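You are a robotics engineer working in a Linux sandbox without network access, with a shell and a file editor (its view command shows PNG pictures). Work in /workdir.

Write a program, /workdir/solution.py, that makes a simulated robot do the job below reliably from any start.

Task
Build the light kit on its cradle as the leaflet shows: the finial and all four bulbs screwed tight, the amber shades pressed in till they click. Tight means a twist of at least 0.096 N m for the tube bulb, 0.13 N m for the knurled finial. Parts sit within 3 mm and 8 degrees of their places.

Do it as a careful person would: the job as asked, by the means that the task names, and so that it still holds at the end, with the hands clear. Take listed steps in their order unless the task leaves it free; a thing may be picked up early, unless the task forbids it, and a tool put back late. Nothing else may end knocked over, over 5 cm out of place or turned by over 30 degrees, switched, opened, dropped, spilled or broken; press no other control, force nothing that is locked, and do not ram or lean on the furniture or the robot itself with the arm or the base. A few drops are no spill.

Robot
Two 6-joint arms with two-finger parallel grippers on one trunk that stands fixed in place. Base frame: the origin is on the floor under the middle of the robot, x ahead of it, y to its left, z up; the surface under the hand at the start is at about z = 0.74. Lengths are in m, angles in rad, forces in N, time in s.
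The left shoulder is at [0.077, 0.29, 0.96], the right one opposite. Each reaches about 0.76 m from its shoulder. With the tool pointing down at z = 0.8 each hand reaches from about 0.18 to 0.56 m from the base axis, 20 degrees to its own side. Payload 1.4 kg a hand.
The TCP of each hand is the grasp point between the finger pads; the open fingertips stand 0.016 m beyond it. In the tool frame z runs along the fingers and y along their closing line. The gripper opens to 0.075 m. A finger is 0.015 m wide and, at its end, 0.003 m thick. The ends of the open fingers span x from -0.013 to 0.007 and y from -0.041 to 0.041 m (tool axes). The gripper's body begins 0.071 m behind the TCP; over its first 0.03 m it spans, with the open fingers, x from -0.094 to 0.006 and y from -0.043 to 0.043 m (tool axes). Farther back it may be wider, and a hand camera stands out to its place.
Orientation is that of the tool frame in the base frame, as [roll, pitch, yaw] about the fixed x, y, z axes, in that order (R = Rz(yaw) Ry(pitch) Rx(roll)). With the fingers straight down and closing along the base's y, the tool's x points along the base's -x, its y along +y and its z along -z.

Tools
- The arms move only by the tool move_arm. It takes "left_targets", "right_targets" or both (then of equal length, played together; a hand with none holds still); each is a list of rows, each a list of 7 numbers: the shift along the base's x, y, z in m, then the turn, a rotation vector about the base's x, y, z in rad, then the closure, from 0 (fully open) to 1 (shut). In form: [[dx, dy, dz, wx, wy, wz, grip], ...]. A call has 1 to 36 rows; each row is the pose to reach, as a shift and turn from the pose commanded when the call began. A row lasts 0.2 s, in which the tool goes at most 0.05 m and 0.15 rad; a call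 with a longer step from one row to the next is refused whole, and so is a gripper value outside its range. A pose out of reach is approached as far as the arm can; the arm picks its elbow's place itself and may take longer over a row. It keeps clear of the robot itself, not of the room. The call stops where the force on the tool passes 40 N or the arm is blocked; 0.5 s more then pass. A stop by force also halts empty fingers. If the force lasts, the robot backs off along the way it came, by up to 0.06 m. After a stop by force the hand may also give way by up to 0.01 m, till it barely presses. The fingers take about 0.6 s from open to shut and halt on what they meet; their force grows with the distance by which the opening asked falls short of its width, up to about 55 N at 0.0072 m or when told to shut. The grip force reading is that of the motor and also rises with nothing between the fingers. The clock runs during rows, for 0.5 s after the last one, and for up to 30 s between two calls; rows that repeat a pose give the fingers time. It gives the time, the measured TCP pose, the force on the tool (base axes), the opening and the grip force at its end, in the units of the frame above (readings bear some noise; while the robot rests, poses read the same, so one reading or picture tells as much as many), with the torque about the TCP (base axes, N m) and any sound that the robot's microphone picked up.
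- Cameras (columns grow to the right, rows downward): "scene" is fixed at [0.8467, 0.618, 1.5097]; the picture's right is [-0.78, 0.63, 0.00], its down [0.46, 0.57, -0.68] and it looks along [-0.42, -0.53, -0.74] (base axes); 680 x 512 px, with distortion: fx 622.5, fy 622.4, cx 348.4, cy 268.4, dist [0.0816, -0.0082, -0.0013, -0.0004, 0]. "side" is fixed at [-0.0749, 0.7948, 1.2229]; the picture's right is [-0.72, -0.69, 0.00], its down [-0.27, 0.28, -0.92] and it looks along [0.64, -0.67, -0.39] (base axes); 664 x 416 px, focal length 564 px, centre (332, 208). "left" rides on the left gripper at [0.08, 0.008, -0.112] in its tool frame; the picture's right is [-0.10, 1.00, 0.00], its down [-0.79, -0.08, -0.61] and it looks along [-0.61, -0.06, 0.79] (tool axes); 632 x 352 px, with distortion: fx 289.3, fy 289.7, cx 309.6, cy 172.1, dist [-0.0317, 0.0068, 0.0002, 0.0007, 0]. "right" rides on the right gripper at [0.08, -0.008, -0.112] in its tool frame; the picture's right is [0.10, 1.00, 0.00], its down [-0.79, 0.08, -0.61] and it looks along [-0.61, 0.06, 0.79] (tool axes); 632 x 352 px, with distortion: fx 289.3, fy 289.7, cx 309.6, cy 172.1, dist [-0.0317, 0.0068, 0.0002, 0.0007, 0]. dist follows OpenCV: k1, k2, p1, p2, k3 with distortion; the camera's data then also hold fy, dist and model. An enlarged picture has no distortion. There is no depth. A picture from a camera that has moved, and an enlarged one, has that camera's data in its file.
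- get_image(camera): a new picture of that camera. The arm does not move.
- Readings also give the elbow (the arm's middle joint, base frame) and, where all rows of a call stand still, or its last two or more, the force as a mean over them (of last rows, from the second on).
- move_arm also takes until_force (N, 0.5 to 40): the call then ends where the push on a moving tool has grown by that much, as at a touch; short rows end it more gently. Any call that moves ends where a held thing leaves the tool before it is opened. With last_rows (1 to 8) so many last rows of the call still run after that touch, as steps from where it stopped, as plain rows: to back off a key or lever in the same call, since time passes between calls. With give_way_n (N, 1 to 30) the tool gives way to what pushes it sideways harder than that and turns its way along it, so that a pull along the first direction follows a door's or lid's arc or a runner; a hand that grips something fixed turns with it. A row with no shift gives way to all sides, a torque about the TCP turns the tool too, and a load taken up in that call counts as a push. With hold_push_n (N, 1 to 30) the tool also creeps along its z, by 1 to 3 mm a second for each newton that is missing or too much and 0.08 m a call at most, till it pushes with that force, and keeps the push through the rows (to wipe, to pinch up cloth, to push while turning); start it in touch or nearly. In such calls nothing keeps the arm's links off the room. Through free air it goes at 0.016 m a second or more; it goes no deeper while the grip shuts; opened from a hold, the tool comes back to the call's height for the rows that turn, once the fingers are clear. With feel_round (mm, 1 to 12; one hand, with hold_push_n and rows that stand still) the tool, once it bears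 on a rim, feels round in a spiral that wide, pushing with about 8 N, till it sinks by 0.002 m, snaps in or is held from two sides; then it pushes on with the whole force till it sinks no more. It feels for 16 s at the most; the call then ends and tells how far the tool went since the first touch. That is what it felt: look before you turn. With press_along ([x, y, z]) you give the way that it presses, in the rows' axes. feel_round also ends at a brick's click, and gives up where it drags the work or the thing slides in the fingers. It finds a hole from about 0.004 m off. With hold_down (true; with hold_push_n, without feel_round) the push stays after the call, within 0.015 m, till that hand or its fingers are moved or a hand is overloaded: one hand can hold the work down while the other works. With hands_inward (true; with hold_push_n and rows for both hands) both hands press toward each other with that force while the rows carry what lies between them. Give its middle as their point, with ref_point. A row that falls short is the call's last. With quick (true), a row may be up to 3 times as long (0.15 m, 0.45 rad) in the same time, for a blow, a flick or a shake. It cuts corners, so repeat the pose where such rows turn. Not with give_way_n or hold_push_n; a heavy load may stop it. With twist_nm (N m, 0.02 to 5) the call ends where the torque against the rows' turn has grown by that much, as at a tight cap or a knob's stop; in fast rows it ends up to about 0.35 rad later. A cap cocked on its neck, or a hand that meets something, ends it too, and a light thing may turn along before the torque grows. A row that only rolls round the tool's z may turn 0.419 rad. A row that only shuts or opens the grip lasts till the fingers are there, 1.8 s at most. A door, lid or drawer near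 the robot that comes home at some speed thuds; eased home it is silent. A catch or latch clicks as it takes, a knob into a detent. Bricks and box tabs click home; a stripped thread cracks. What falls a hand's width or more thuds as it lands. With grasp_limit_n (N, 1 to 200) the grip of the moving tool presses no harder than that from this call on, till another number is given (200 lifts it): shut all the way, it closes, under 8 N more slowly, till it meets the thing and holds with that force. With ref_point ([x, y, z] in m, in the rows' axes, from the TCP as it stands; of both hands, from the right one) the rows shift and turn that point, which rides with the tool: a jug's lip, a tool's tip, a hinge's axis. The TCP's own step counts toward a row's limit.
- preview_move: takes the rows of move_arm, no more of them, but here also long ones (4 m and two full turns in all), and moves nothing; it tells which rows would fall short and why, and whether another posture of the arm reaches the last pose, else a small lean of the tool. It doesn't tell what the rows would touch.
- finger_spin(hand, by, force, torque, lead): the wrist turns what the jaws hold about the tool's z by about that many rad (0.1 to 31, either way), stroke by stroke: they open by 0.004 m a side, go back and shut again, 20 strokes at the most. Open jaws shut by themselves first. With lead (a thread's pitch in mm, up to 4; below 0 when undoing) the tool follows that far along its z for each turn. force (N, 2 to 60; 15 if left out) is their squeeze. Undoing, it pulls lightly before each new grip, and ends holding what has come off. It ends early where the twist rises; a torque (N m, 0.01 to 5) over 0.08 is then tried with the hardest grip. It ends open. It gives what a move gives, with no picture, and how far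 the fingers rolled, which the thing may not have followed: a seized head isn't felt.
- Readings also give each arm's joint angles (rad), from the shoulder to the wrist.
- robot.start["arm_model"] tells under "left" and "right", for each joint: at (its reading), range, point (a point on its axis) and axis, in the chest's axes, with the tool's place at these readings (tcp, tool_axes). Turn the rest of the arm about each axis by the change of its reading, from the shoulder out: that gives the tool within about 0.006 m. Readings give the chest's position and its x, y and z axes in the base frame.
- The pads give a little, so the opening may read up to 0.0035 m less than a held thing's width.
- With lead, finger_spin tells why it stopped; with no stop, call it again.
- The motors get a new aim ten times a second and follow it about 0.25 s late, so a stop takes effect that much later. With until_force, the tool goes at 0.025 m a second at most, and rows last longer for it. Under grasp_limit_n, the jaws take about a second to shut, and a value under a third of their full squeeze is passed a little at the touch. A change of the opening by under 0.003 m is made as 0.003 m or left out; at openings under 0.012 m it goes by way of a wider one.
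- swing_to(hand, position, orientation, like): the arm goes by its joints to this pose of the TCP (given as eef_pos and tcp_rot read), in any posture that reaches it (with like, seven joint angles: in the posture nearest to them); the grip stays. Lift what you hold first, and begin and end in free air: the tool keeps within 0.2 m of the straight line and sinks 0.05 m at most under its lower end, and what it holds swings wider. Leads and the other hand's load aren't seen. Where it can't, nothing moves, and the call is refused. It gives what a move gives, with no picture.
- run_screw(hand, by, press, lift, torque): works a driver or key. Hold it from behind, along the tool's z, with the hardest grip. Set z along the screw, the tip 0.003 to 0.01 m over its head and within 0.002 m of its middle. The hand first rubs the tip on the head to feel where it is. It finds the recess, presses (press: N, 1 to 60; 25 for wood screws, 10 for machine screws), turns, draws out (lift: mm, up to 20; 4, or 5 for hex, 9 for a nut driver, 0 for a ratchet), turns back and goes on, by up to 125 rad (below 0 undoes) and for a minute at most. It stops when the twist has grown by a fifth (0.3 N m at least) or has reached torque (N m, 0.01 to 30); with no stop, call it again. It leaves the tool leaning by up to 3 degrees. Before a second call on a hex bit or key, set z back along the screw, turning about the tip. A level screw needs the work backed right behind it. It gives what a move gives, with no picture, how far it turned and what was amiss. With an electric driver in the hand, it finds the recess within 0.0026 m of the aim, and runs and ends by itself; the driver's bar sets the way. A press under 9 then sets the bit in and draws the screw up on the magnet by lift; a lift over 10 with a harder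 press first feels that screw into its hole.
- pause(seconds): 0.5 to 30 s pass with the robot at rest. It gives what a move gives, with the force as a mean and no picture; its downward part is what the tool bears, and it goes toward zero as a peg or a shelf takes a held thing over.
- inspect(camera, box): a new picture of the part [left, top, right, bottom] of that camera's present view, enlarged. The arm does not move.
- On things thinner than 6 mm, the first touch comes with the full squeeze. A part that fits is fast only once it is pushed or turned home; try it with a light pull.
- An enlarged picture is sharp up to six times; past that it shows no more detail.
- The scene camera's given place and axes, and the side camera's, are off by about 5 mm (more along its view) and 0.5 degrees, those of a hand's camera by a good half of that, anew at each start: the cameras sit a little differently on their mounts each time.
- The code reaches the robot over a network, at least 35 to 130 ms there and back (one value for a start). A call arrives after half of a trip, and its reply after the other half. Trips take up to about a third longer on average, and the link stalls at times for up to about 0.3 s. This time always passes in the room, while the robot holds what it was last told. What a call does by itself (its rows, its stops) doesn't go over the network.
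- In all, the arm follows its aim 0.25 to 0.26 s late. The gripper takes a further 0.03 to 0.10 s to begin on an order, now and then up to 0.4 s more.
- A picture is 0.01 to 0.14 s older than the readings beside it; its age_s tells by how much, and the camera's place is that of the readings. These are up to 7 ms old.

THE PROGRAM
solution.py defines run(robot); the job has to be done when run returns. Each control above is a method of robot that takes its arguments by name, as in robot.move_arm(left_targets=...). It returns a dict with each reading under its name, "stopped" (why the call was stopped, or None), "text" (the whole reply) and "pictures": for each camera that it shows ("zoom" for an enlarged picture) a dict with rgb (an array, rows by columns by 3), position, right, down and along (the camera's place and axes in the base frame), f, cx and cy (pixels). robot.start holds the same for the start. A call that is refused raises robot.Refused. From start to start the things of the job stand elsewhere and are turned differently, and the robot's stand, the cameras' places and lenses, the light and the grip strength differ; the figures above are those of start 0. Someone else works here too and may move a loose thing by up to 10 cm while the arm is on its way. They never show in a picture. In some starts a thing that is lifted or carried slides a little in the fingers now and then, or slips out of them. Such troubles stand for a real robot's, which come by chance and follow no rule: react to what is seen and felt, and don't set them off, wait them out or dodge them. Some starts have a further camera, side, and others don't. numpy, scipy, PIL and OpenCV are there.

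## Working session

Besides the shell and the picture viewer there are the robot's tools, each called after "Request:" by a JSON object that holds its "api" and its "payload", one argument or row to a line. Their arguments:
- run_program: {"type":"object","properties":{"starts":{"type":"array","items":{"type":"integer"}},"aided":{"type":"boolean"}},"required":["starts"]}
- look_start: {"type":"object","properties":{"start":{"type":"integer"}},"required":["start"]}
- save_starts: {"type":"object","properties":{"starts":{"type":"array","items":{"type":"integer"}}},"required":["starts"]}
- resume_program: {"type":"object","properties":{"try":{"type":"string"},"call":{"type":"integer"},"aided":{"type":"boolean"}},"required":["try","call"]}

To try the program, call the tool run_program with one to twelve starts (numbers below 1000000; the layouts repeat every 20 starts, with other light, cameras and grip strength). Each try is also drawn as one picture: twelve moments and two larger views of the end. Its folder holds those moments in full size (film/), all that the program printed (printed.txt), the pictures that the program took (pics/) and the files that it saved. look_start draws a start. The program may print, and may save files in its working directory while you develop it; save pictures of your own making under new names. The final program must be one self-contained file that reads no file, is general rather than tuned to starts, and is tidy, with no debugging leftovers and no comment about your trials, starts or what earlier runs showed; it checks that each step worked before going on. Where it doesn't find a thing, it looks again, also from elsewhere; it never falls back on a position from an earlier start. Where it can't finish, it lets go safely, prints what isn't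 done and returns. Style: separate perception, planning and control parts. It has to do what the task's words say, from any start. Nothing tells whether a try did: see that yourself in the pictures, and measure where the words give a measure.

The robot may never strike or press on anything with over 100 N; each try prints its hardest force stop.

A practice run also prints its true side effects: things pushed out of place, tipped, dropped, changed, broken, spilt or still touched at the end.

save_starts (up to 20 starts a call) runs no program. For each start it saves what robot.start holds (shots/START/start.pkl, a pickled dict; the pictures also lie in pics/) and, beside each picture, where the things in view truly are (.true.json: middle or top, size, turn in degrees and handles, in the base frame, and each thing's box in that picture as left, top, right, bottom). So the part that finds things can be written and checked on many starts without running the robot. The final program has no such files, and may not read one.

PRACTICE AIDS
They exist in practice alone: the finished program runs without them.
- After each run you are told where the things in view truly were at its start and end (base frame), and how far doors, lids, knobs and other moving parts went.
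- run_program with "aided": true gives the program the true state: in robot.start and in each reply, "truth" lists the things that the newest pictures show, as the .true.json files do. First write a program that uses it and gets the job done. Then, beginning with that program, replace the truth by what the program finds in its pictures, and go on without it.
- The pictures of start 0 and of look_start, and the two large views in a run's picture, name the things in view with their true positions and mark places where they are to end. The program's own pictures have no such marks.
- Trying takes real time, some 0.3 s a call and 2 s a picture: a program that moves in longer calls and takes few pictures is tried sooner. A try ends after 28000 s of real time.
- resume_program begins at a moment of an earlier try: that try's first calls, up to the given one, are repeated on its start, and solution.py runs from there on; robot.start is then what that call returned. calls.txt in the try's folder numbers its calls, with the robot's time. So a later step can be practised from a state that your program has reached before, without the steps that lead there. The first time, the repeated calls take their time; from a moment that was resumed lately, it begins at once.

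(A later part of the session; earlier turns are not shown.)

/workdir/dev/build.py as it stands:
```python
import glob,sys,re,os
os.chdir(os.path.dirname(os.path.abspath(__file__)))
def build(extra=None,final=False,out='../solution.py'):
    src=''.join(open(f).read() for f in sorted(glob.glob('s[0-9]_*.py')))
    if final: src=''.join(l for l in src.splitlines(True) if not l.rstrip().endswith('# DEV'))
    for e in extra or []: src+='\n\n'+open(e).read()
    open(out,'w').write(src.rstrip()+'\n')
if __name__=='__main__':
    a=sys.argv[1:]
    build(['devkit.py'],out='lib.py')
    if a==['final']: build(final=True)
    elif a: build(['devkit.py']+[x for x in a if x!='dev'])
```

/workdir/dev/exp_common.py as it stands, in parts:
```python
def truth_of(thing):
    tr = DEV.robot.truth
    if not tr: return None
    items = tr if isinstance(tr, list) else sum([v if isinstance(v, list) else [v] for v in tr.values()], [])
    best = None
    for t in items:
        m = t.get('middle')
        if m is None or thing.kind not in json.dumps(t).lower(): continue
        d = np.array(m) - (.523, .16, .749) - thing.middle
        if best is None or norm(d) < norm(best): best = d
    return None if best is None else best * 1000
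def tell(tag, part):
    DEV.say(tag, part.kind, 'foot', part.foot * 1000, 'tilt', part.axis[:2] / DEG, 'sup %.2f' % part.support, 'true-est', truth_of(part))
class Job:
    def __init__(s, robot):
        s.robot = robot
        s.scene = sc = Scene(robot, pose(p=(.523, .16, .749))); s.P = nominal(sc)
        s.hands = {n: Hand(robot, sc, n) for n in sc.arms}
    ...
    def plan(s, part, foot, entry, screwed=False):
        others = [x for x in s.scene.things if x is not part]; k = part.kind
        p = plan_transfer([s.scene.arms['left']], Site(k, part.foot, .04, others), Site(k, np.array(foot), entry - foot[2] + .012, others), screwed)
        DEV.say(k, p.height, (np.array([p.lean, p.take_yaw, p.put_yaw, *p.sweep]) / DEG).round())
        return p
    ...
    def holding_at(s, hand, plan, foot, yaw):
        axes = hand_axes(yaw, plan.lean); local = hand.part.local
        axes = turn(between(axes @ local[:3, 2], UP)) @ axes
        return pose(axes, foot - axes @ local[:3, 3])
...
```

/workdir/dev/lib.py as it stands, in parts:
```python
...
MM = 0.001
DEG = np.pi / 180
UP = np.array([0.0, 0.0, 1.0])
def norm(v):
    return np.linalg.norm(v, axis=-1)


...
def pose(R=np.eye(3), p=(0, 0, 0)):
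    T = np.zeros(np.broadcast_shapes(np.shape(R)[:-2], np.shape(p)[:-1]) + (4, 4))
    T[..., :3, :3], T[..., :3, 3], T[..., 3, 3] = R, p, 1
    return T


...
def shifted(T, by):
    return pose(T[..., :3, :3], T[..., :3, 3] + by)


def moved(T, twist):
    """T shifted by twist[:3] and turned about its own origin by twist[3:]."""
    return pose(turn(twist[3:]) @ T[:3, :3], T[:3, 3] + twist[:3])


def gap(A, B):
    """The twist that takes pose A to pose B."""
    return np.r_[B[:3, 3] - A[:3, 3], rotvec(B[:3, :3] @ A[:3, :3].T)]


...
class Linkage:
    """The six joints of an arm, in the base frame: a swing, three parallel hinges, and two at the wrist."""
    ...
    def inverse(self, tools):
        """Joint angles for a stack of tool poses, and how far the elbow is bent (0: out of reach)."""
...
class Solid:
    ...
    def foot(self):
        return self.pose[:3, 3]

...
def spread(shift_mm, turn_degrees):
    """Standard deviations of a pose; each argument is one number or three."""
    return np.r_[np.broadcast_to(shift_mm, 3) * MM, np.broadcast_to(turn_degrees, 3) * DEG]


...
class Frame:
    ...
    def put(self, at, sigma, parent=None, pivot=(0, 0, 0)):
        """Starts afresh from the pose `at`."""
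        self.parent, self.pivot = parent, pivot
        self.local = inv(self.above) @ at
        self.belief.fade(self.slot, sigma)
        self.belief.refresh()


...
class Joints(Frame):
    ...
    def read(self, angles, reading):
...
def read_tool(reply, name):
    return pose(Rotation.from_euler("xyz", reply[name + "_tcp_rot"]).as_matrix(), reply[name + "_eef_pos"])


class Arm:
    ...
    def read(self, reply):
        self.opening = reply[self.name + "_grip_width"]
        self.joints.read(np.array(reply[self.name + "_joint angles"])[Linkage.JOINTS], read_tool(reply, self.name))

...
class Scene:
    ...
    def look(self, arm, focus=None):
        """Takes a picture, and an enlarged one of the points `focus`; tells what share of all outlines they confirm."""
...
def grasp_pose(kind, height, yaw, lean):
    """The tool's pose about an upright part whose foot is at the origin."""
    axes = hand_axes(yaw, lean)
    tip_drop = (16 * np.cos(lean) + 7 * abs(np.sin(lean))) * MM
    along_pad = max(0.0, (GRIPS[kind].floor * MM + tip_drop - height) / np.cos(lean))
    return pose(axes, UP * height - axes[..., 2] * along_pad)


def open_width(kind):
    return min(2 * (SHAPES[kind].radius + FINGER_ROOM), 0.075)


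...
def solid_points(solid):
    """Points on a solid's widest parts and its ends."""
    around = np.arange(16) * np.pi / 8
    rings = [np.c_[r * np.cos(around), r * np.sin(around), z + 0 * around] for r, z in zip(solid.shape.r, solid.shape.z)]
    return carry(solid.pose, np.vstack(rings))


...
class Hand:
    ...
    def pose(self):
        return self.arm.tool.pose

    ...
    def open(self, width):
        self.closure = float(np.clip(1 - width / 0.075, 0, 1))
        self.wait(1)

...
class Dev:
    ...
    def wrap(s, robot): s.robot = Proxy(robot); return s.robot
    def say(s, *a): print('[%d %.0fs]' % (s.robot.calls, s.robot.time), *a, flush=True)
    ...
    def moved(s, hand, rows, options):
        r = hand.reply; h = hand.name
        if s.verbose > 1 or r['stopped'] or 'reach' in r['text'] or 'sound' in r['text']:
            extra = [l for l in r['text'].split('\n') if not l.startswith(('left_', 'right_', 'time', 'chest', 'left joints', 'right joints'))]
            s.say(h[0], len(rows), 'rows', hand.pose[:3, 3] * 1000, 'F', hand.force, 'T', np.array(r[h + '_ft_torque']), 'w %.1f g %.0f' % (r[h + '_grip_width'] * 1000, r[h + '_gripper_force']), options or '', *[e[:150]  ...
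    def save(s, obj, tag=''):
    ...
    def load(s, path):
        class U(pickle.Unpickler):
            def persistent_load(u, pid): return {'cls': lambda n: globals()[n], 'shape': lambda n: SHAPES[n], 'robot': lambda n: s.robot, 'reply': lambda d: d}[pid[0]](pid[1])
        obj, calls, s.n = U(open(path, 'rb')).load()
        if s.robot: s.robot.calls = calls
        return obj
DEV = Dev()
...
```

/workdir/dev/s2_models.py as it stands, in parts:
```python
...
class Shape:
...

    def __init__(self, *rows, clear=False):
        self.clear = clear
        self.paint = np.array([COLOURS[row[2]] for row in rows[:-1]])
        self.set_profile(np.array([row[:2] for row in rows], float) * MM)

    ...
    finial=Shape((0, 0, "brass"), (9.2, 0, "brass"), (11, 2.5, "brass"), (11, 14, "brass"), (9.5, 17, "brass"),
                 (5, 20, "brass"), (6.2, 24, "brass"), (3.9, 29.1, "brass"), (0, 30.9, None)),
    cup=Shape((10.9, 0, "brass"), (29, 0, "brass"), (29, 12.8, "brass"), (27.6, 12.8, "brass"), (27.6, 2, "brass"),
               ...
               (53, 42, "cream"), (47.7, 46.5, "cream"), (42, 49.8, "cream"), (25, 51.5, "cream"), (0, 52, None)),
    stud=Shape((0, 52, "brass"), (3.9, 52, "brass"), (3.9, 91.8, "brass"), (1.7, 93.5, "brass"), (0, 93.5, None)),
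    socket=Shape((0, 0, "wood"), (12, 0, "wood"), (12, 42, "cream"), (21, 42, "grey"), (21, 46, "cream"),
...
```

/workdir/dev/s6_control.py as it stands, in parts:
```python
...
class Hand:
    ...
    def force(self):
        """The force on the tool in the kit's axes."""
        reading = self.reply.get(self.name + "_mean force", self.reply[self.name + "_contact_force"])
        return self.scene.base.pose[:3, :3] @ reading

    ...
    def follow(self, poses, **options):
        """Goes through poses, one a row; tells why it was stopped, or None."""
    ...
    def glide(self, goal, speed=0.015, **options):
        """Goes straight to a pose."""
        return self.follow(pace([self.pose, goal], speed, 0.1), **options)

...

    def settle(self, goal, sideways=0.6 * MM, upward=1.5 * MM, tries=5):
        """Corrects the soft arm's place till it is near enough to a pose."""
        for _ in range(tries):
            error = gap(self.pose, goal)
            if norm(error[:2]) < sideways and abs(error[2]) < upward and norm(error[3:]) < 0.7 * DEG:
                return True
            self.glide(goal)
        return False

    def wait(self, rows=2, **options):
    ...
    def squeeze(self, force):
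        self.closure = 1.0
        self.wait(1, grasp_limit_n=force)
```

Request:
{"api": "run_program", "payload": {
  "starts": [0],
  "aided": true
}}

```text
start 0: the program ran to its end; ended at 106 s after 117 calls; force stops 0; side effects: lk finial is still touched; picture: runs/007_start0/film.png
truly, at the start (base frame, m): shade cup middle [0.593, -0.02, 0.755], turned -90.0 degrees; socket sleeve middle [0.413, 0.47, 0.766], turned -90.0 degrees; shade cup middle [0.593, -0.11, 0.755], turned -90.0 degrees; socket sleeve middle [0.413, 0.412, 0.766], turned -90.0 degrees; shade cup middle [0.503, -0.02, 0.755], turned -90.0 degrees; socket sleeve middle [0.413, 0.354, 0.766], turned -90.0 degrees; shade cup middle [0.503, -0.11, 0.755], turned -90.0 degrees; socket sleeve middle [0.413, 0.296, 0.766], turned -90.0 degrees; center cap middle [0.383, 0.16, 0.756], turned -90.0 degrees; finial neck middle [0.383, 0.228, 0.76], turned -90.0 degrees; tube bulb middle [0.413, 0.035, 0.79], turned 90.0 degrees; amber shade middle [0.593, 0.43, 0.799], turned 90.0 degrees; tube bulb middle [0.413, -0.028, 0.79], turned 90.0 degrees; amber shade middle [0.593, 0.335, 0.799], turned 90.0 degrees; tube bulb middle [0.413, -0.091, 0.79], turned 90.0 degrees; amber shade middle [0.498, 0.43, 0.799], turned 90.0 degrees
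truly, at the end (base frame, m): shade cup middle [0.593, -0.02, 0.755], turned -90.0 degrees; socket sleeve middle [0.413, 0.47, 0.766], turned -90.0 degrees; shade cup middle [0.593, -0.11, 0.755], turned -90.0 degrees; socket sleeve middle [0.413, 0.412, 0.766], turned -90.0 degrees; shade cup middle [0.503, -0.02, 0.755], turned -90.0 degrees; socket sleeve middle [0.413, 0.354, 0.766], turned -90.0 degrees; shade cup middle [0.503, -0.11, 0.755], turned -90.0 degrees; socket sleeve middle [0.413, 0.296, 0.766], turned -90.0 degrees; center cap middle [0.522, 0.159, 0.808], turned -80.0 degrees; finial neck middle [0.523, 0.16, 0.826], turned -99.0 degrees; tube bulb middle [0.413, 0.035, 0.79], turned 90.0 degrees; amber shade middle [0.593, 0.43, 0.799], turned 90.0 degrees; tube bulb middle [0.413, -0.028, 0.79], turned 90.0 degrees; amber shade middle [0.593, 0.335, 0.799], turned 90.0 degrees; tube bulb middle [0.413, -0.091, 0.79], turned 90.0 degrees; amber shade middle [0.498, 0.43, 0.799], turned 90.0 degrees
.92 true-est None
[83 74s] checkpoint neck
[83 74s] finial 0.009000000000000001 [  25.  -35.  -15. -105.   75.]
[87 78s] look 20 left 978 pts 0.74 stud0.33
[87 78s] above finial foot [-139.88  -68.11    0.04] tilt [-0.01  0.  ] sup 0.63 true-est None
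[91 81s] look 21 left 777 pts 0.61 board0.32
[91 81s] near finial foot [-139.89  -68.11    0.05] tilt [-0.01  0.02] sup 0.46 true-est None
[96 86s] settled False [ 0.47 -0.49 -0.09 -0.91  1.06 -1.36]
[97 88s] gripped 21.5 16.9 [-0.05 -0.17  0.07]
[100 89s] look 22 left 759 pts 0.63 stud0.21 finial0.48 board0.38
[100 89s] lifted finial foot [-141.74  -66.44   20.75] tilt [0.24 0.21] sup 0.48 true-est None
[100 89s] hold change [ -0.58  -0.23   0.4    2.25 -11.06  -1.02] w 21.5
[103 94s] look 23 left 1145 pts 0.68 finial0.30
[103 94s] over finial foot [  0.51  -3.16 112.55] tilt [ 0.1  -0.66] sup 0.30 true-est None
[105 97s] settled True [ 0.02  0.75  0.19 -0.05 -0.54  6.75]
[107 97s] look 24 left 1120 pts 0.69 finial0.32
[107 97s] over finial foot [ -0.71   0.65 104.13] tilt [-0.01 -0.04] sup 0.32 true-est None
[112 102s] settled False [-0.52 -2.5   1.44 -8.48  6.3  -0.17]
[112 102s] checkpoint finial over
[113 103s] l 2 rows [ -1.97  -7.55 115.07] F [-0.5  0.2 -0.5] T [-0.02  0.    0.03] w 21.1 g 16 {'until_force': 4} stopped in row 2 (left hand): the force on the tool changed by as much as was asked; the commanded pose now lies on the row's line, as far along as th
[113 103s] down finial foot [-0.36 -2.09 96.59] tilt [0.17 0.53] sup 0.32 true-est None
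[113 103s] [-0.5  0.2 -0.5]
[114 104s] l 2 rows [ -2.86  -7.49 114.72] F [-2.1  0.6 -1.4] T [ 0.   -0.01  0.02] w 21.1 g 16 {'until_force': 4} stopped in row 2 (left hand): the force on the tool changed by as much as was asked; the commanded pose now lies on the row's line, as far along as th
[114 104s] down finial foot [-1.28 -2.   96.25] tilt [0.26 0.42] sup 0.32 true-est None
[114 104s] [-2.1  0.6 -1.4]
[115 105s] l 2 rows [ -3.77  -7.01 115.03] F [-1.1 -0.2 -0.4] T [-0.02 -0.03 -0.01] w 21.1 g 16 {'until_force': 4} stopped in row 2 (left hand): the force on the tool changed by as much as was asked; the commanded pose now lies on the row's line, as far along as th
[115 105s] down finial foot [-2.17 -1.53 96.56] tilt [0.21 0.43] sup 0.32 true-est None
[115 105s] [-1.1 -0.2 -0.4]
[117 105s] look 25 left 1034 pts 0.60 cap0.23 neck0.33 finial0.30
[117 105s] on finial foot [-2.27 -1.44 97.26] tilt [0.29 0.49] sup 0.30 true-est None
[117 105s] checkpoint finial on
```

```bash
cd /workdir && cut -c1-200 runs/007_start0/printed.txt | head -75; cat > dev/show.py <<'E'
import sys,cv2,numpy as np
d=sys.argv[1]; ims=[cv2.imread(f'/workdir/runs/{d}/look{int(n):03d}.jpg') for n in sys.argv[2:]]
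cv2.imwrite('/workdir/tmp/a.png',np.vstack([cv2.resize(i,(1264,352)) if i.shape[1]>700 else np.hstack([i,i*0]) for i in ims]))
E
python3 dev/show.py 007_start0 10 12 25
```

```text
[{'name': 'shade cup', 'centre': [0.593, -0.02, 0.755], 'size': [0.058, 0.058, 0.013], 'yaw': -90.0, 'tilt': 0, 'foot_top_z': [0.749, 0.762]}, {'name': 'socket sleeve', 'centre': [0.413, 0.47, 0.766],
[3 5s] look 1 left 1081 pts 0.81
[5 5s] look 2 left 1789 pts 0.81
[8 7s] look 3 left 154 pts 0.86 tool0.87
[11 9s] look 4 left 172 pts 0.86 tool0.87
[14 10s] look 5 left 117 pts 0.99 tool1.00
[15 11s] mount [-1.75  2.69  2.67  0.04 -1.93  1.85]
[18 13s] look 6 left 1569 pts 0.84
[21 17s] look 7 left 1250 pts 0.79 socket0.38
[21 17s] checkpoint prepared
[21 17s] cap 0.005 [  20.  -25.  -15. -105.   75.]
[25 21s] look 8 left 1010 pts 0.80
[25 21s] above cap foot [-140.     -0.      0.01] tilt [-0.  0.] sup 0.84 true-est None
[29 24s] look 9 left 816 pts 0.79 board0.31
[29 24s] near cap foot [-140.02   -0.01    0.03] tilt [ 0.01 -0.  ] sup 0.80 true-est None
[34 29s] settled False [ 0.75 -0.78 -0.16  0.11  0.98  0.33]
[35 31s] gripped 55.0 16.2 [-0.16  0.05  0.15]
[38 32s] look 10 left 899 pts 0.79 cap0.85
[38 32s] lifted cap foot [-143.32    1.97   20.76] tilt [ 0.78 -0.35] sup 0.85 true-est None
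[38 32s] hold change [ 0.99 -0.05 -0.15 -0.77  2.17  0.28] w 55.0
[41 35s] look 11 left 1085 pts 0.80 cap0.78
[41 35s] over cap foot [  0.7   -1.97 110.96] tilt [-0.04  0.19] sup 0.78 true-est None
[42 36s] settled True [ 0.9  -0.38  1.81 -0.43 -6.51  1.49]
[44 36s] look 12 left 1068 pts 0.80 cap0.76
[44 36s] over cap foot [  1.17  -0.51 105.74] tilt [-0.28  0.04] sup 0.76 true-est None
[49 41s] settled False [ 0.8  -0.11 -0.11  1.03  0.24  0.95]
[50 44s] down cap foot [ 1.35  0.64 52.34] tilt [-0.54  0.25] sup 0.76 true-est None
[50 44s] [-1.6 -0.4  0.8]
[54 46s] look 13 left 1136 pts 0.80
[54 46s] released cap foot [ 0.61  0.31 52.36] tilt [ 0.13 -0.21] sup 0.65 true-est None
[54 46s] checkpoint cap
[54 46s] neck 0.013000000000000001 [  20.   -5.  -15. -105.   75.]
[58 53s] look 14 left 908 pts 0.84
[58 53s] above neck foot [-139.72   67.89   -0.01] tilt [-0.  0.] sup 0.99 true-est None
[61 55s] look 15 left 767 pts 0.84
[61 55s] near neck foot [-139.74   67.89   -0.04] tilt [-0.  0.] sup 1.00 true-est None
[62 56s] settled True [ 0.14  0.36  0.03 -0.27 -2.48  7.05]
[63 58s] gripped 17.2 14.5 [-0.09  0.19  0.12]
[66 59s] look 16 left 691 pts 0.81 neck1.00
[66 59s] lifted neck foot [-142.8    69.45   20.31] tilt [ 0.59 -0.16] sup 1.00 true-est None
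[66 59s] hold change [ 0.12 -0.09  0.09  0.14 -0.86 -0.05] w 17.2
[69 62s] look 17 left 1145 pts 0.83 neck1.00
[69 62s] over neck foot [  3.58   2.71 112.8 ] tilt [-0.53 -0.07] sup 1.00 true-est None
[71 65s] settled True [-0.11  0.19 -1.46  1.07 -1.69  0.4 ]
[73 65s] look 18 left 1098 pts 0.82 neck1.00
[73 65s] over neck foot [ -0.01   0.07 102.06] tilt [-0.07  0.01] sup 1.00 true-est None
[78 69s] settled False [ 0.67 -1.28 -1.   -1.97 -2.05 -0.44]
[79 72s] down neck foot [ 0.66 -0.53 67.3 ] tilt [-0.29  0.17] sup 1.00 true-est None
[79 72s] [0.1 0.5 0.8]
[83 74s] look 19 left 1116 pts 0.81 stud0.38
[83 74s] released neck foot [ 0.76 -0.42 66.12] tilt [-0.19  0.11] sup 0.92 true-est None
[83 74s] checkpoint neck
[83 74s] finial 0.009000000000000001 [  25.  -35.  -15. -105.   75.]
[87 78s] look 20 left 978 pts 0.74 stud0.33
[87 78s] above finial foot [-139.88  -68.11    0.04] tilt [-0.01  0.  ] sup 0.63 true-est None
[91 81s] look 21 left 777 pts 0.61 board0.32
[91 81s] near finial foot [-139.89  -68.11    0.05] tilt [-0.01  0.02] sup 0.46 true-est None
[96 86s] settled False [ 0.47 -0.49 -0.09 -0.91  1.06 -1.36]
[97 88s] gripped 21.5 16.9 [-0.05 -0.17  0.07]
[100 89s] look 22 left 759 pts 0.63 stud0.21 finial0.48 board0.38
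[100 89s] lifted finial foot [-141.74  -66.44   20.75] tilt [0.24 0.21] sup 0.48 true-est None
[100 89s] hold change [ -0.58  -0.23   0.4    2.25 -11.06  -1.02] w 21.5
[103 94s] look 23 left 1145 pts 0.68 finial0.30
[103 94s] over finial foot [  0.51  -3.16 112.55] tilt [ 0.1  -0.66] sup 0.30 true-est None
[105 97s] settled True [ 0.02  0.75  0.19 -0.05 -0.54  6.75]
[107 97s] look 24 left 1120 pts 0.69 finial0.32
[107 97s] over finial foot [ -0.71   0.65 104.13] tilt [-0.01 -0.04] sup 0.32 true-est None
[112 102s] settled False [-0.52 -2.5   1.44 -8.48  6.3  -0.17]
[112 102s] checkpoint finial over
[113 103s] l 2 rows [ -1.97  -7.55 115.07] F [-0.5  0.2 -0.5] T [-0.02  0.    0.03] w 21.1 g 16 {'until_force': 4} stopped in row 2 (left hand): the force on the tool changed by as much as was asked; 
[113 103s] down finial foot [-0.36 -2.09 96.59] tilt [0.17 0.53] sup 0.32 true-est None
[113 103s] [-0.5  0.2 -0.5]
[114 104s] l 2 rows [ -2.86  -7.49 114.72] F [-2.1  0.6 -1.4] T [ 0.   -0.01  0.02] w 21.1 g 16 {'until_force': 4} stopped in row 2 (left hand): the force on the tool changed by as much as was asked; 
[114 104s] down finial foot [-1.28 -2.   96.25] tilt [0.26 0.42] sup 0.32 true-est None
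[114 104s] [-2.1  0.6 -1.4]
```

View /workdir/tmp/a.png

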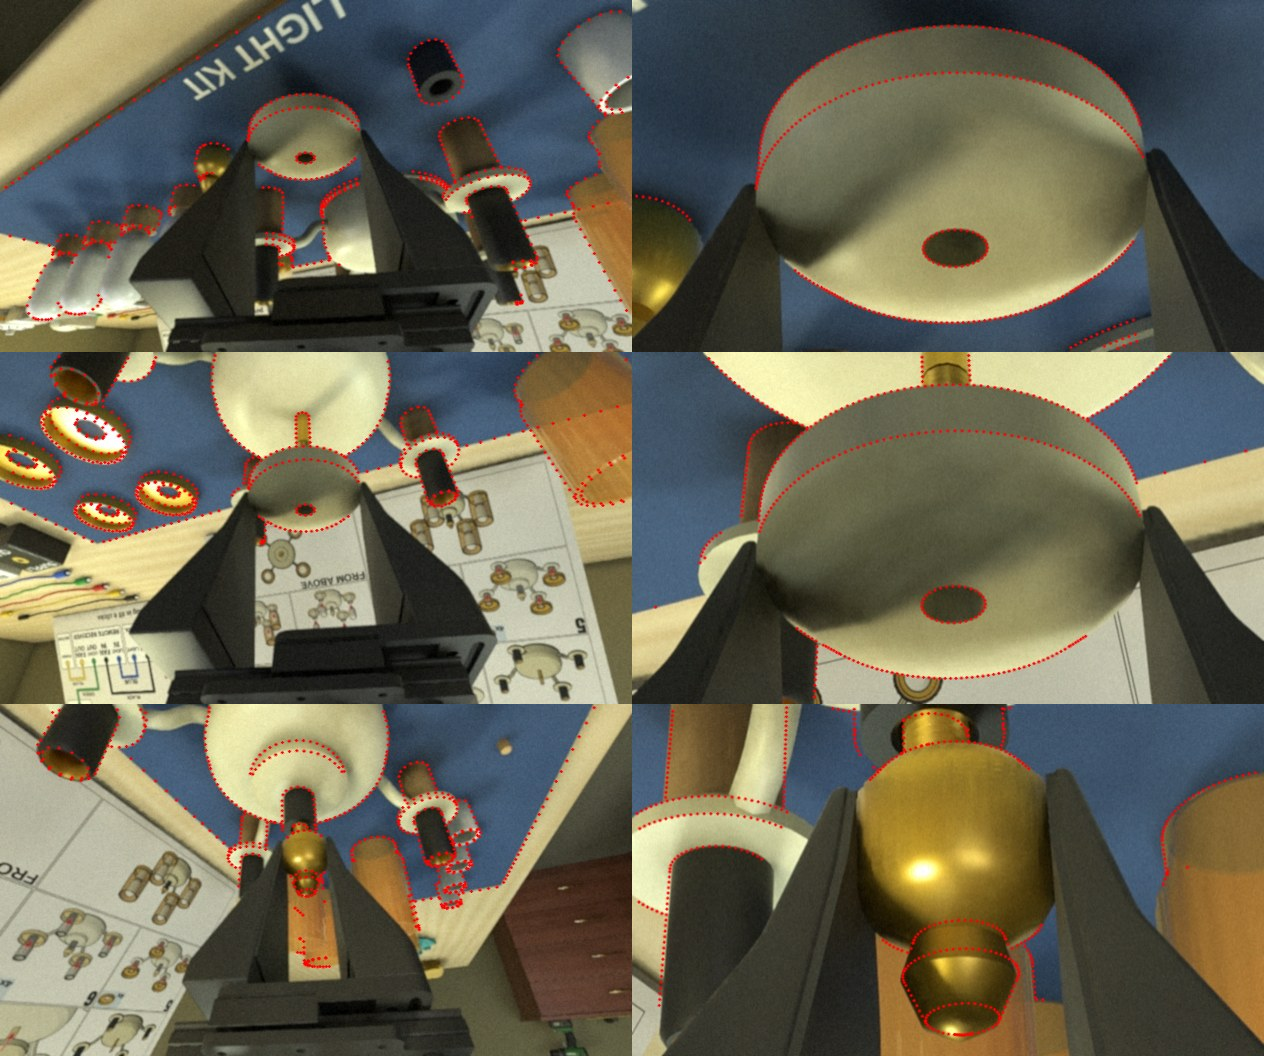

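```bash
cd /workdir && sed -i "s/t.get('middle')/t.get('centre')/" dev/exp_common.py && python3 - <<'E'
import cv2,numpy as np
ims=[cv2.imread(f'/workdir/runs/007_start0/look{n:03d}.jpg')[:,632:] for n in (19,21,22,24)]
cv2.imwrite('/workdir/tmp/a.png',np.vstack([np.hstack(ims[:2]),np.hstack(ims[2:])]))
E
```

```text
(no output)
```

View /workdir/tmp/a.png

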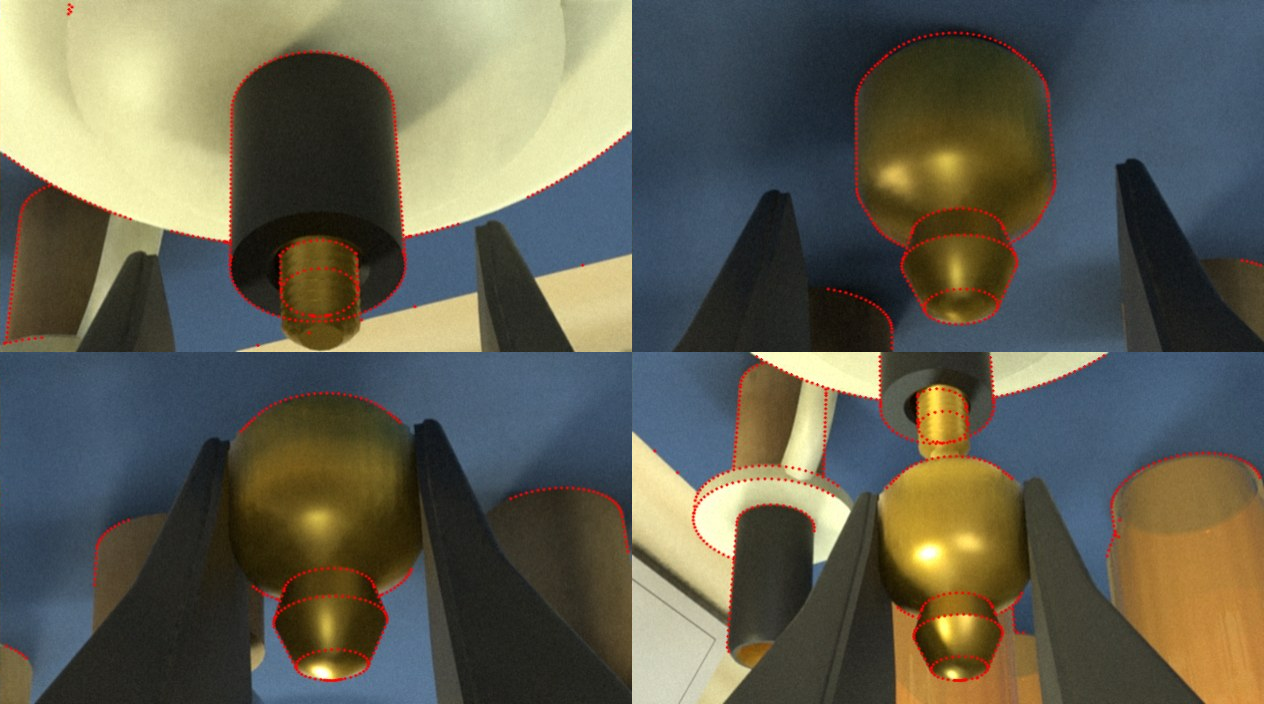

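```bash
cd /workdir && cat > dev/t.py <<'E'
from lib import *
np.set_printoptions(precision=1,suppress=True,linewidth=170)
for s in (1,):
    st=pickle.load(open(f'/workdir/shots/{s}/start.pkl','rb'))
    L=pickle.load(open(f'/workdir/runs/006_start{s}/log.pkl','rb'))[1:66]
    k=Linkage(st['arm_model']['left'],pose(p=(0,0,.96)))
    qc=k.inverse(np.array([pose(l['cmd'][1],l['cmd'][0]) for l in L]))[0]; qr=k.inverse(np.array([read_tool(l['read'],'left') for l in L]))[0]
    for l,a,b in zip(L,qc,qr): print(l['tag'].ljust(4),'cmd',' '.join('%6.1f'%v for v in ((a-qc[0])*1000)[:5]),'  lag',' '.join('%5.1f'%v for v in (a-b)*1000))
E
cd dev; python3 t.py
```

```text
go   cmd    0.0    0.0    0.0    0.0    0.0   lag   0.7  10.3  -9.8   2.6   1.8   3.5
w    cmd    0.0    0.0    0.0    0.0    0.0   lag   1.4   9.1  -9.2   3.4   4.3   4.1
w    cmd    0.0    0.0    0.0    0.0    0.0   lag   1.2   8.9  -8.9   3.3   4.2   4.0
w    cmd    0.0    0.0    0.0    0.0    0.0   lag   1.2   9.3  -9.7   3.6   4.2   3.9
w    cmd    0.0    0.0    0.0    0.0    0.0   lag   1.2   9.3 -10.0   3.9   4.2   3.9
x+1  cmd   -0.8    4.4   -7.8    3.4   -0.4   lag   1.5  10.8 -15.4   7.9   4.4   4.2
x+1  cmd   -1.5    8.9  -15.7    6.7   -0.9   lag   0.6  15.2 -22.1  10.1   3.8   3.4
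x+1  cmd   -2.3   13.4  -23.6   10.2   -1.3   lag   0.5  13.1 -18.0  12.1   2.6   1.8
x+1  cmd   -3.0   18.0  -31.7   13.6   -1.7   lag  -0.6  11.9 -16.8  12.1   1.9   0.9
x+1  cmd   -3.7   22.6  -39.8   17.1   -2.1   lag  -0.3  11.3 -15.7  11.6   2.1   1.2
x+1  cmd   -4.5   27.2  -47.9   20.7   -2.6   lag  -1.6   7.7 -10.3   9.7   1.3   0.1
x-1  cmd   -3.7   22.6  -39.8   17.1   -2.1   lag  -0.4   4.0  -4.5   7.6   2.0   1.1
x-1  cmd   -3.0   18.0  -31.7   13.6   -1.7   lag  -0.4  -0.4   2.1   5.5   2.1   1.1
x-1  cmd   -2.3   13.4  -23.6   10.2   -1.3   lag   0.9  -4.4   0.5   4.1   3.0   2.0
x-1  cmd   -1.5    8.9  -15.7    6.7   -0.9   lag   1.1  -5.7   0.0   1.9   3.3   3.7
x-1  cmd   -0.8    4.4   -7.8    3.4   -0.4   lag   2.2  -6.3   3.9  -3.3   4.0   4.6
x-1  cmd    0.0    0.0    0.0    0.0    0.0   lag   1.3  -7.5   4.3  -2.6   3.5   3.8
w    cmd    0.0    0.0    0.0    0.0    0.0   lag   1.6  -8.3   5.0  -3.4   3.6   4.1
y+1  cmd   -1.8   -1.8    3.2   -1.4   -1.1   lag   1.4  -5.4   1.9  -3.3   2.3   2.3
y+1  cmd   -3.7   -3.6    6.4   -2.8   -2.1   lag  -0.3  -7.1   4.5  -4.2   1.3   0.9
y+1  cmd   -5.6   -5.4    9.5   -4.2   -3.2   lag  -0.7  -8.9   5.5  -3.5   1.1   0.6
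y+1  cmd   -7.4   -7.2   12.6   -5.5   -4.2   lag  -2.0  -5.8   1.7  -2.8   0.3  -0.5
y+1  cmd   -9.3   -8.9   15.7   -6.9   -5.3   lag  -2.3  -6.7   2.2  -2.3   0.1  -0.8
y+1  cmd  -11.1  -10.7   18.8   -8.2   -6.4   lag  -2.9  -6.4   3.1  -1.7  -2.3  -1.2
y-1  cmd   -9.3   -8.9   15.7   -6.9   -5.3   lag  -1.6  -5.1   1.0  -0.7  -1.5  -0.1
y-1  cmd   -7.4   -7.2   12.6   -5.5   -4.2   lag  -0.9  -0.3  -8.7   4.1   0.0   2.1
y-1  cmd   -5.6   -5.4    9.5   -4.2   -3.2   lag   0.0   1.5 -12.7   6.3   0.6   2.8
y-1  cmd   -3.7   -3.6    6.4   -2.8   -2.1   lag   1.3   1.9  -9.7   4.0   1.3   3.9
y-1  cmd   -1.8   -1.8    3.2   -1.4   -1.1   lag   0.6   3.6 -12.4   5.0   2.0   5.0
y-1  cmd    0.0    0.0    0.0    0.0    0.0   lag   2.3   5.3 -15.0   5.9   5.0   6.4
w    cmd    0.0    0.0    0.0    0.0    0.0   lag   2.3   6.9 -18.1   9.5   4.3   5.5
z+1  cmd    0.0   -0.6   -2.9    3.5    0.0   lag   2.7   3.7  -9.7   7.3   5.3   6.8
z+1  cmd    0.0   -1.2   -5.9    7.1    0.0   lag   2.5   5.2 -12.1  11.1   4.9   6.6
z+1  cmd    0.0   -1.8   -8.9   10.6    0.0   lag   2.3   4.6 -14.2  13.8   4.8   6.5
z+1  cmd    0.0   -2.3  -11.9   14.2    0.0   lag   2.6   3.3 -13.4  10.4   4.3   6.7
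z+1  cmd    0.0   -2.9  -14.9   17.8    0.0   lag   2.7   2.4  -9.8   8.7   5.3   6.8
z+1  cmd    0.0   -3.4  -18.0   21.4    0.0   lag   2.5   2.1 -12.5  10.7   4.0   6.6
z-1  cmd    0.0   -2.9  -14.9   17.8    0.0   lag   2.3   3.6 -10.4   9.1   4.1   6.5
z-1  cmd    0.0   -2.3  -11.9   14.2    0.0   lag   2.2   4.0  -7.1   5.3   3.9   6.3
z-1  cmd    0.0   -1.8   -8.9   10.6    0.0   lag   2.1   3.9  -3.0   1.3   3.9   6.2
z-1  cmd    0.0   -1.2   -5.9    7.1    0.0   lag   2.4   5.6  -2.8   4.5   4.9   6.6
z-1  cmd    0.0   -0.6   -2.9    3.5    0.0   lag   1.9   6.1  -1.2   2.4   4.7   6.2
z-1  cmd    0.0    0.0    0.0    0.0    0.0   lag   2.8   5.0   1.5   0.8   5.2   6.9
w    cmd    0.0    0.0    0.0    0.0    0.0   lag   2.6   5.6  -1.6   3.2   5.1   6.8
up   cmd    0.0   -9.1  -63.7   72.8    0.0   lag   2.0  -1.6 -23.0  15.9   5.0   6.0
w    cmd    0.0   -9.1  -63.7   72.8    0.0   lag   2.5  -1.8 -18.8  11.8   5.2   6.4
dn   cmd    0.0   -7.5  -46.7   54.2    0.0   lag   1.9  -0.9  -8.8   6.0   5.0   6.0
dn   cmd    0.0   -5.4  -30.5   35.8    0.0   lag   2.6   2.1  -1.0   2.1   4.0   5.1
dn   cmd    0.0   -2.9  -14.9   17.8    0.0   lag   0.3   4.9  -5.4   2.8   3.9   4.8
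dn   cmd    0.0    0.0    0.0    0.0    0.0   lag   0.5   8.3  -7.4   6.4   2.6   5.0
w    cmd    0.0    0.0    0.0    0.0    0.0   lag   0.9   6.4  -4.1   2.9   3.4   4.5
up   cmd    0.0   -9.1  -63.7   72.8    0.0   lag   0.7  -1.3  -7.4   4.8   2.0   3.4
w    cmd    0.0   -9.1  -63.7   72.8    0.0   lag   0.3  -1.4  -7.9   5.5   2.9   4.7
dn   cmd    0.0   -7.5  -46.7   54.2    0.0   lag   0.6  -0.1   1.7  -0.4   2.7   3.4
dn   cmd    0.0   -5.4  -30.5   35.8    0.0   lag   0.1   3.4  -0.8  -0.3   3.8   4.7
dn   cmd    0.0   -2.9  -14.9   17.8    0.0   lag  -0.2   2.2   6.4  -5.4   1.4   2.8
dn   cmd    0.0    0.0    0.0    0.0    0.0   lag   1.5   7.1   1.3   0.8   3.0   4.3
w    cmd    0.0    0.0    0.0    0.0    0.0   lag   1.6   7.3   1.0   0.9   3.1   4.4
up   cmd    0.0   -9.1  -63.7   72.8    0.0   lag   1.0  -0.1 -15.8   9.2   4.5   5.2
w    cmd    0.0   -9.1  -63.7   72.8    0.0   lag   0.9   0.5 -12.4   5.1   3.1   3.5
dn   cmd    0.0   -7.5  -46.7   54.2    0.0   lag   1.2  -0.7   7.2  -6.2   3.1   3.9
dn   cmd    0.0   -5.4  -30.5   35.8    0.0   lag   1.9   3.2   1.0  -2.0   2.5   4.5
dn   cmd    0.0   -2.9  -14.9   17.8    0.0   lag   1.3   4.5   0.3  -2.7   2.1   4.0
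dn   cmd    0.0    0.0    0.0    0.0    0.0   lag   0.1   3.7   9.3  -4.9   1.2   3.1
w    cmd    0.0    0.0    0.0    0.0    0.0   lag   1.0   5.5   4.9  -2.3   1.8   3.9
```

```bash
cd /workdir && python3 - <<'E'
s=open('dev/s2_models.py').read()
s=s.replace('(3.9, 91.8, "brass"), (1.7, 93.5, "brass"), (0, 93.5, None)','(3.9, 95.8, "brass"), (1.7, 97.5, "brass"), (0, 97.5, None)')
s=s.replace('''    def __init__(self, *rows, clear=False):
        self.clear = clear''','''    def __init__(self, *rows, clear=False, rounded=False):
        self.clear, self.rounded = clear, rounded''')
s=s.replace('''        self.crease = ((before * after).sum(1) < np.cos(36 * DEG)) | \\''','''        self.crease = ((before * after).sum(1) < np.cos(36 * DEG)) & (not self.rounded) | \\''')
s=s.replace('(0, 30.9, None)),','(0, 30.9, None), rounded=True),').replace('(0, 97.5, None)),','(0, 97.5, None), rounded=True),')
open('dev/s2_models.py','w').write(s)
s=open('dev/s6_control.py').read()
s=s.replace('''    def settle(self, goal, sideways=0.6 * MM, upward=1.5 * MM, tries=5):
        """Corrects the soft arm's place till it is near enough to a pose."""
        for _ in range(tries):
            error = gap(self.pose, goal)
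            if norm(error[:2]) < sideways and abs(error[2]) < upward and norm(error[3:]) < 0.7 * DEG:
                return True
            self.glide(goal)
        return False
''','''    def settle(self, goal, sideways=0.8 * MM, upward=1.5 * MM, tries=6):
        """Corrects the soft arm's place till it is near enough to a pose; a stuck joint gets a longer step."""
        before = np.zeros(6)
        for _ in range(tries):
            error = gap(self.pose, goal)
            if norm(error[:2]) < sideways and abs(error[2]) < upward and norm(error[3:]) < 0.7 * DEG:
                return True
            stuck = (error * before > 0.5 * before ** 2) & (before != 0)
            self.glide(moved(goal, stuck * np.clip(error, -MM, MM)))
            before = error
        return False
''')
open('dev/s6_control.py','w').write(s)
E
cat > dev/exp1.py <<'E'
def run(robot):
    robot = DEV.wrap(robot); job = DEV.load('/workdir/runs/007_start0/ck0117.pkl'); P = job.P; sc = job.scene; sc.read(robot.start)
    hand = job.hands['left']; part = hand.part; plan = job.cur; foot = np.array((0, 0, .088)); DEV.verbose = 2
    at = lambda z, yaw: job.holding_at(hand, plan, np.r_[foot[:2], z], yaw)
    a, b = plan.sweep[1], plan.sweep[0]
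    hand.glide(shifted(hand.pose, UP * .008)); sc.look(hand.arm, solid_points(part)); tell('up', part)
    DEV.say(hand.settle(at(.102, a), .6 * MM, 2 * MM))
    hand.glide(at(.090, a), until_force=4); tell('down', part)
    for k in range(2): hand.glide(at(part.foot[2] - .002, a)); tell('press', part)
    sc.look(hand.arm, solid_points(part)); tell('on', part)
    for stroke in range(5):
        for y0, y1 in zip(np.linspace(a, b, 4), np.linspace(a, b, 4)[1:]):
            z = part.foot[2]
            stop = hand.follow(np.array([at(z - .0003, y) for y in np.linspace(y0, y1, 10)[1:]]), twist_nm=.2)
            tell('turn', part)
            if stop: break
        sc.look(hand.arm, solid_points(part)); tell('stroke', part)
        DEV.save(job, 'stroke')
        if stop: break
        local = part.local; where = part.pose
        hand.glide(shifted(hand.pose, UP * np.clip(hand.force[2], 0, 8) * 1.2 * MM))
        hand.open(open_width(part.kind)); hand.part = None; part.put(pose(p=np.r_[foot[:2], part.foot[2]]), spread((.3, .3, .7), .5))
        g = lambda yaw: shifted(grasp_pose(part.kind, plan.height, yaw, plan.lean), part.foot)
        hand.follow(np.array([g(y) for y in np.linspace(b, a, 25)[1:]]))
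        sc.look(hand.arm, solid_points(part)); tell('free', part)
        hand.settle(g(a), 1 * MM, 1.5 * MM)
        hand.squeeze(20)
        part.put(part.pose, spread((.7, .4, .7), (.4, 1.5, .4)), hand.arm.tool, UP * plan.height); hand.part = part
        hand.glide(shifted(hand.pose, -UP * .003))
E
python3 dev/build.py dev exp_common.py exp1.py
```

```text
(no output)
```

Request:
{"api": "resume_program", "payload": {
  "try": "007_start0",
  "call": 117
}}

```text
start 0: the program ran to its end; ended at 221 s after 83 calls; force stops 0; side effects: lk finial is still touched; picture: runs/008_start0/film.png
truly, at the start (base frame, m): shade cup middle [0.593, -0.02, 0.755], turned -90.0 degrees; socket sleeve middle [0.413, 0.47, 0.766], turned -90.0 degrees; shade cup middle [0.593, -0.11, 0.755], turned -90.0 degrees; socket sleeve middle [0.413, 0.412, 0.766], turned -90.0 degrees; shade cup middle [0.503, -0.02, 0.755], turned -90.0 degrees; socket sleeve middle [0.413, 0.354, 0.766], turned -90.0 degrees; shade cup middle [0.503, -0.11, 0.755], turned -90.0 degrees; socket sleeve middle [0.413, 0.296, 0.766], turned -90.0 degrees; center cap middle [0.383, 0.16, 0.756], turned -90.0 degrees; finial neck middle [0.383, 0.228, 0.76], turned -90.0 degrees; tube bulb middle [0.413, 0.035, 0.79], turned 90.0 degrees; amber shade middle [0.593, 0.43, 0.799], turned 90.0 degrees; tube bulb middle [0.413, -0.028, 0.79], turned 90.0 degrees; amber shade middle [0.593, 0.335, 0.799], turned 90.0 degrees; tube bulb middle [0.413, -0.091, 0.79], turned 90.0 degrees; amber shade middle [0.498, 0.43, 0.799], turned 90.0 degrees
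truly, at the end (base frame, m): shade cup middle [0.593, -0.02, 0.755], turned -90.0 degrees; socket sleeve middle [0.413, 0.47, 0.766], turned -90.0 degrees; shade cup middle [0.593, -0.11, 0.755], turned -90.0 degrees; socket sleeve middle [0.413, 0.412, 0.766], turned -90.0 degrees; shade cup middle [0.503, -0.02, 0.755], turned -90.0 degrees; socket sleeve middle [0.413, 0.354, 0.766], turned -90.0 degrees; shade cup middle [0.503, -0.11, 0.755], turned -90.0 degrees; socket sleeve middle [0.413, 0.296, 0.766], turned -90.0 degrees; center cap middle [0.521, 0.159, 0.808], turned -80.0 degrees; finial neck middle [0.522, 0.159, 0.826], turned -99.0 degrees; tube bulb middle [0.413, 0.035, 0.79], turned 90.0 degrees; amber shade middle [0.593, 0.43, 0.799], turned 90.0 degrees; tube bulb middle [0.413, -0.028, 0.79], turned 90.0 degrees; amber shade middle [0.593, 0.335, 0.799], turned 90.0 degrees; tube bulb middle [0.413, -0.091, 0.79], turned 90.0 degrees; amber shade middle [0.498, 0.43, 0.799], turned 90.0 degrees
 188s] l 1 rows [  0.58   5.62 107.37] F [-0.07  0.71 -0.6 ] T [ 0.   -0.11 -0.03] w 20.7 g 16 
[179 189s] l 1 rows [  1.51   5.66 105.38] F [-0.55  0.13  0.31] T [ 0.04  0.02 -0.02] w 35.9 g 0 
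[180 194s] l 24 rows [  0.67  -1.93 103.41] F [-2.73  1.82 -0.79] T [-0.02 -0.03  0.02] w 35.9 g 0 
[182 194s] look 35 left 1077 pts 0.60 cap0.28 finial0.07
[182 194s] free finial foot [ 0.05 -0.   84.13] tilt [ 0.03 -0.  ] sup 0.07 true-est None
[183 196s] l 1 rows [-0.7  -3.96 98.64] F [ 0.69 -0.23  0.1 ] T [ 0.01 -0.01  0.  ] w 35.9 g 0 
[184 197s] l 1 rows [ -1.68  -3.66 101.98] F [ 0.96 -0.85 -0.5 ] T [0.   0.05 0.01] w 35.9 g 0 
[185 199s] l 1 rows [ -0.08  -5.02 103.06] F [ 0.82 -0.03 -0.14] T [0.01 0.02 0.02] w 20.7 g 16 {'grasp_limit_n': 20}
[186 200s] l 1 rows [ -0.5   -4.93 102.31] F [-1.76  0.78  0.4 ] T [0.   0.11 0.01] w 20.7 g 17 
[187 202s] l 9 rows [ -4.72  -2.44 102.06] F [-0.28  0.41  1.1 ] T [-0.05  0.02  0.07] w 20.7 g 16 {'twist_nm': 0.2}
[187 202s] turn finial foot [-0.25  0.25 83.19] tilt [-0.26 -0.78] sup 0.07 true-est None
[188 204s] l 9 rows [ -4.27   3.12 101.91] F [-1.57  0.67  0.4 ] T [ 0.02 -0.06  0.02] w 20.7 g 17 {'twist_nm': 0.2}
[188 204s] turn finial foot [-0.12  0.72 82.92] tilt [ 0.28 -0.8 ] sup 0.07 true-est None
[189 207s] l 9 rows [  0.37   5.27 101.65] F [ 0.19 -0.21 -0.1 ] T [ 0.05 -0.11  0.02] w 20.7 g 17 {'twist_nm': 0.2}
[189 207s] turn finial foot [ 0.09  0.53 82.65] tilt [ 0.47 -0.83] sup 0.07 true-est None
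[191 207s] look 36 left 1049 pts 0.67 finial0.03 holder0.00
[191 207s] stroke finial foot [ 0.86 -0.66 82.59] tilt [ 0.74 -0.8 ] sup 0.03 true-est None
[191 207s] checkpoint stroke
[192 209s] l 1 rows [  0.79   5.72 100.97] F [-0.98  0.42  0.03] T [ 0.01 -0.07  0.  ] w 20.7 g 17 
[193 210s] l 1 rows [  0.85   4.33 102.31] F [-1.85  0.4  -0.48] T [0.01 0.   0.  ] w 35.9 g 0 
[194 215s] l 24 rows [ -2.39  -3.68 101.3 ] F [-2.74  1.16  0.01] T [-0.05  0.02 -0.02] w 35.9 g 0 
[196 215s] look 37 left 1039 pts 0.58 finial0.12 shade0.29
[196 215s] free finial foot [-0.   -0.   83.34] tilt [0. 0.] sup 0.12 true-est None
[197 217s] l 1 rows [ -0.19  -4.43 101.73] F [0.24 0.58 0.7 ] T [0.   0.04 0.01] w 35.9 g 0 
[198 218s] l 1 rows [ -1.48  -4.09 101.73] F [-0.31 -0.08  0.3 ] T [-0.02  0.02  0.  ] w 35.9 g 0 
[199 220s] l 1 rows [ -0.16  -5.7  102.3 ] F [-0.07  0.01  0.02] T [-0.01  0.05  0.02] w 20.7 g 17 {'grasp_limit_n': 20}
[200 220s] l 1 rows [ -0.38  -5.42 101.7 ] F [ 2.68 -0.47  1.8 ] T [0.04 0.12 0.05] w 20.7 g 16
```

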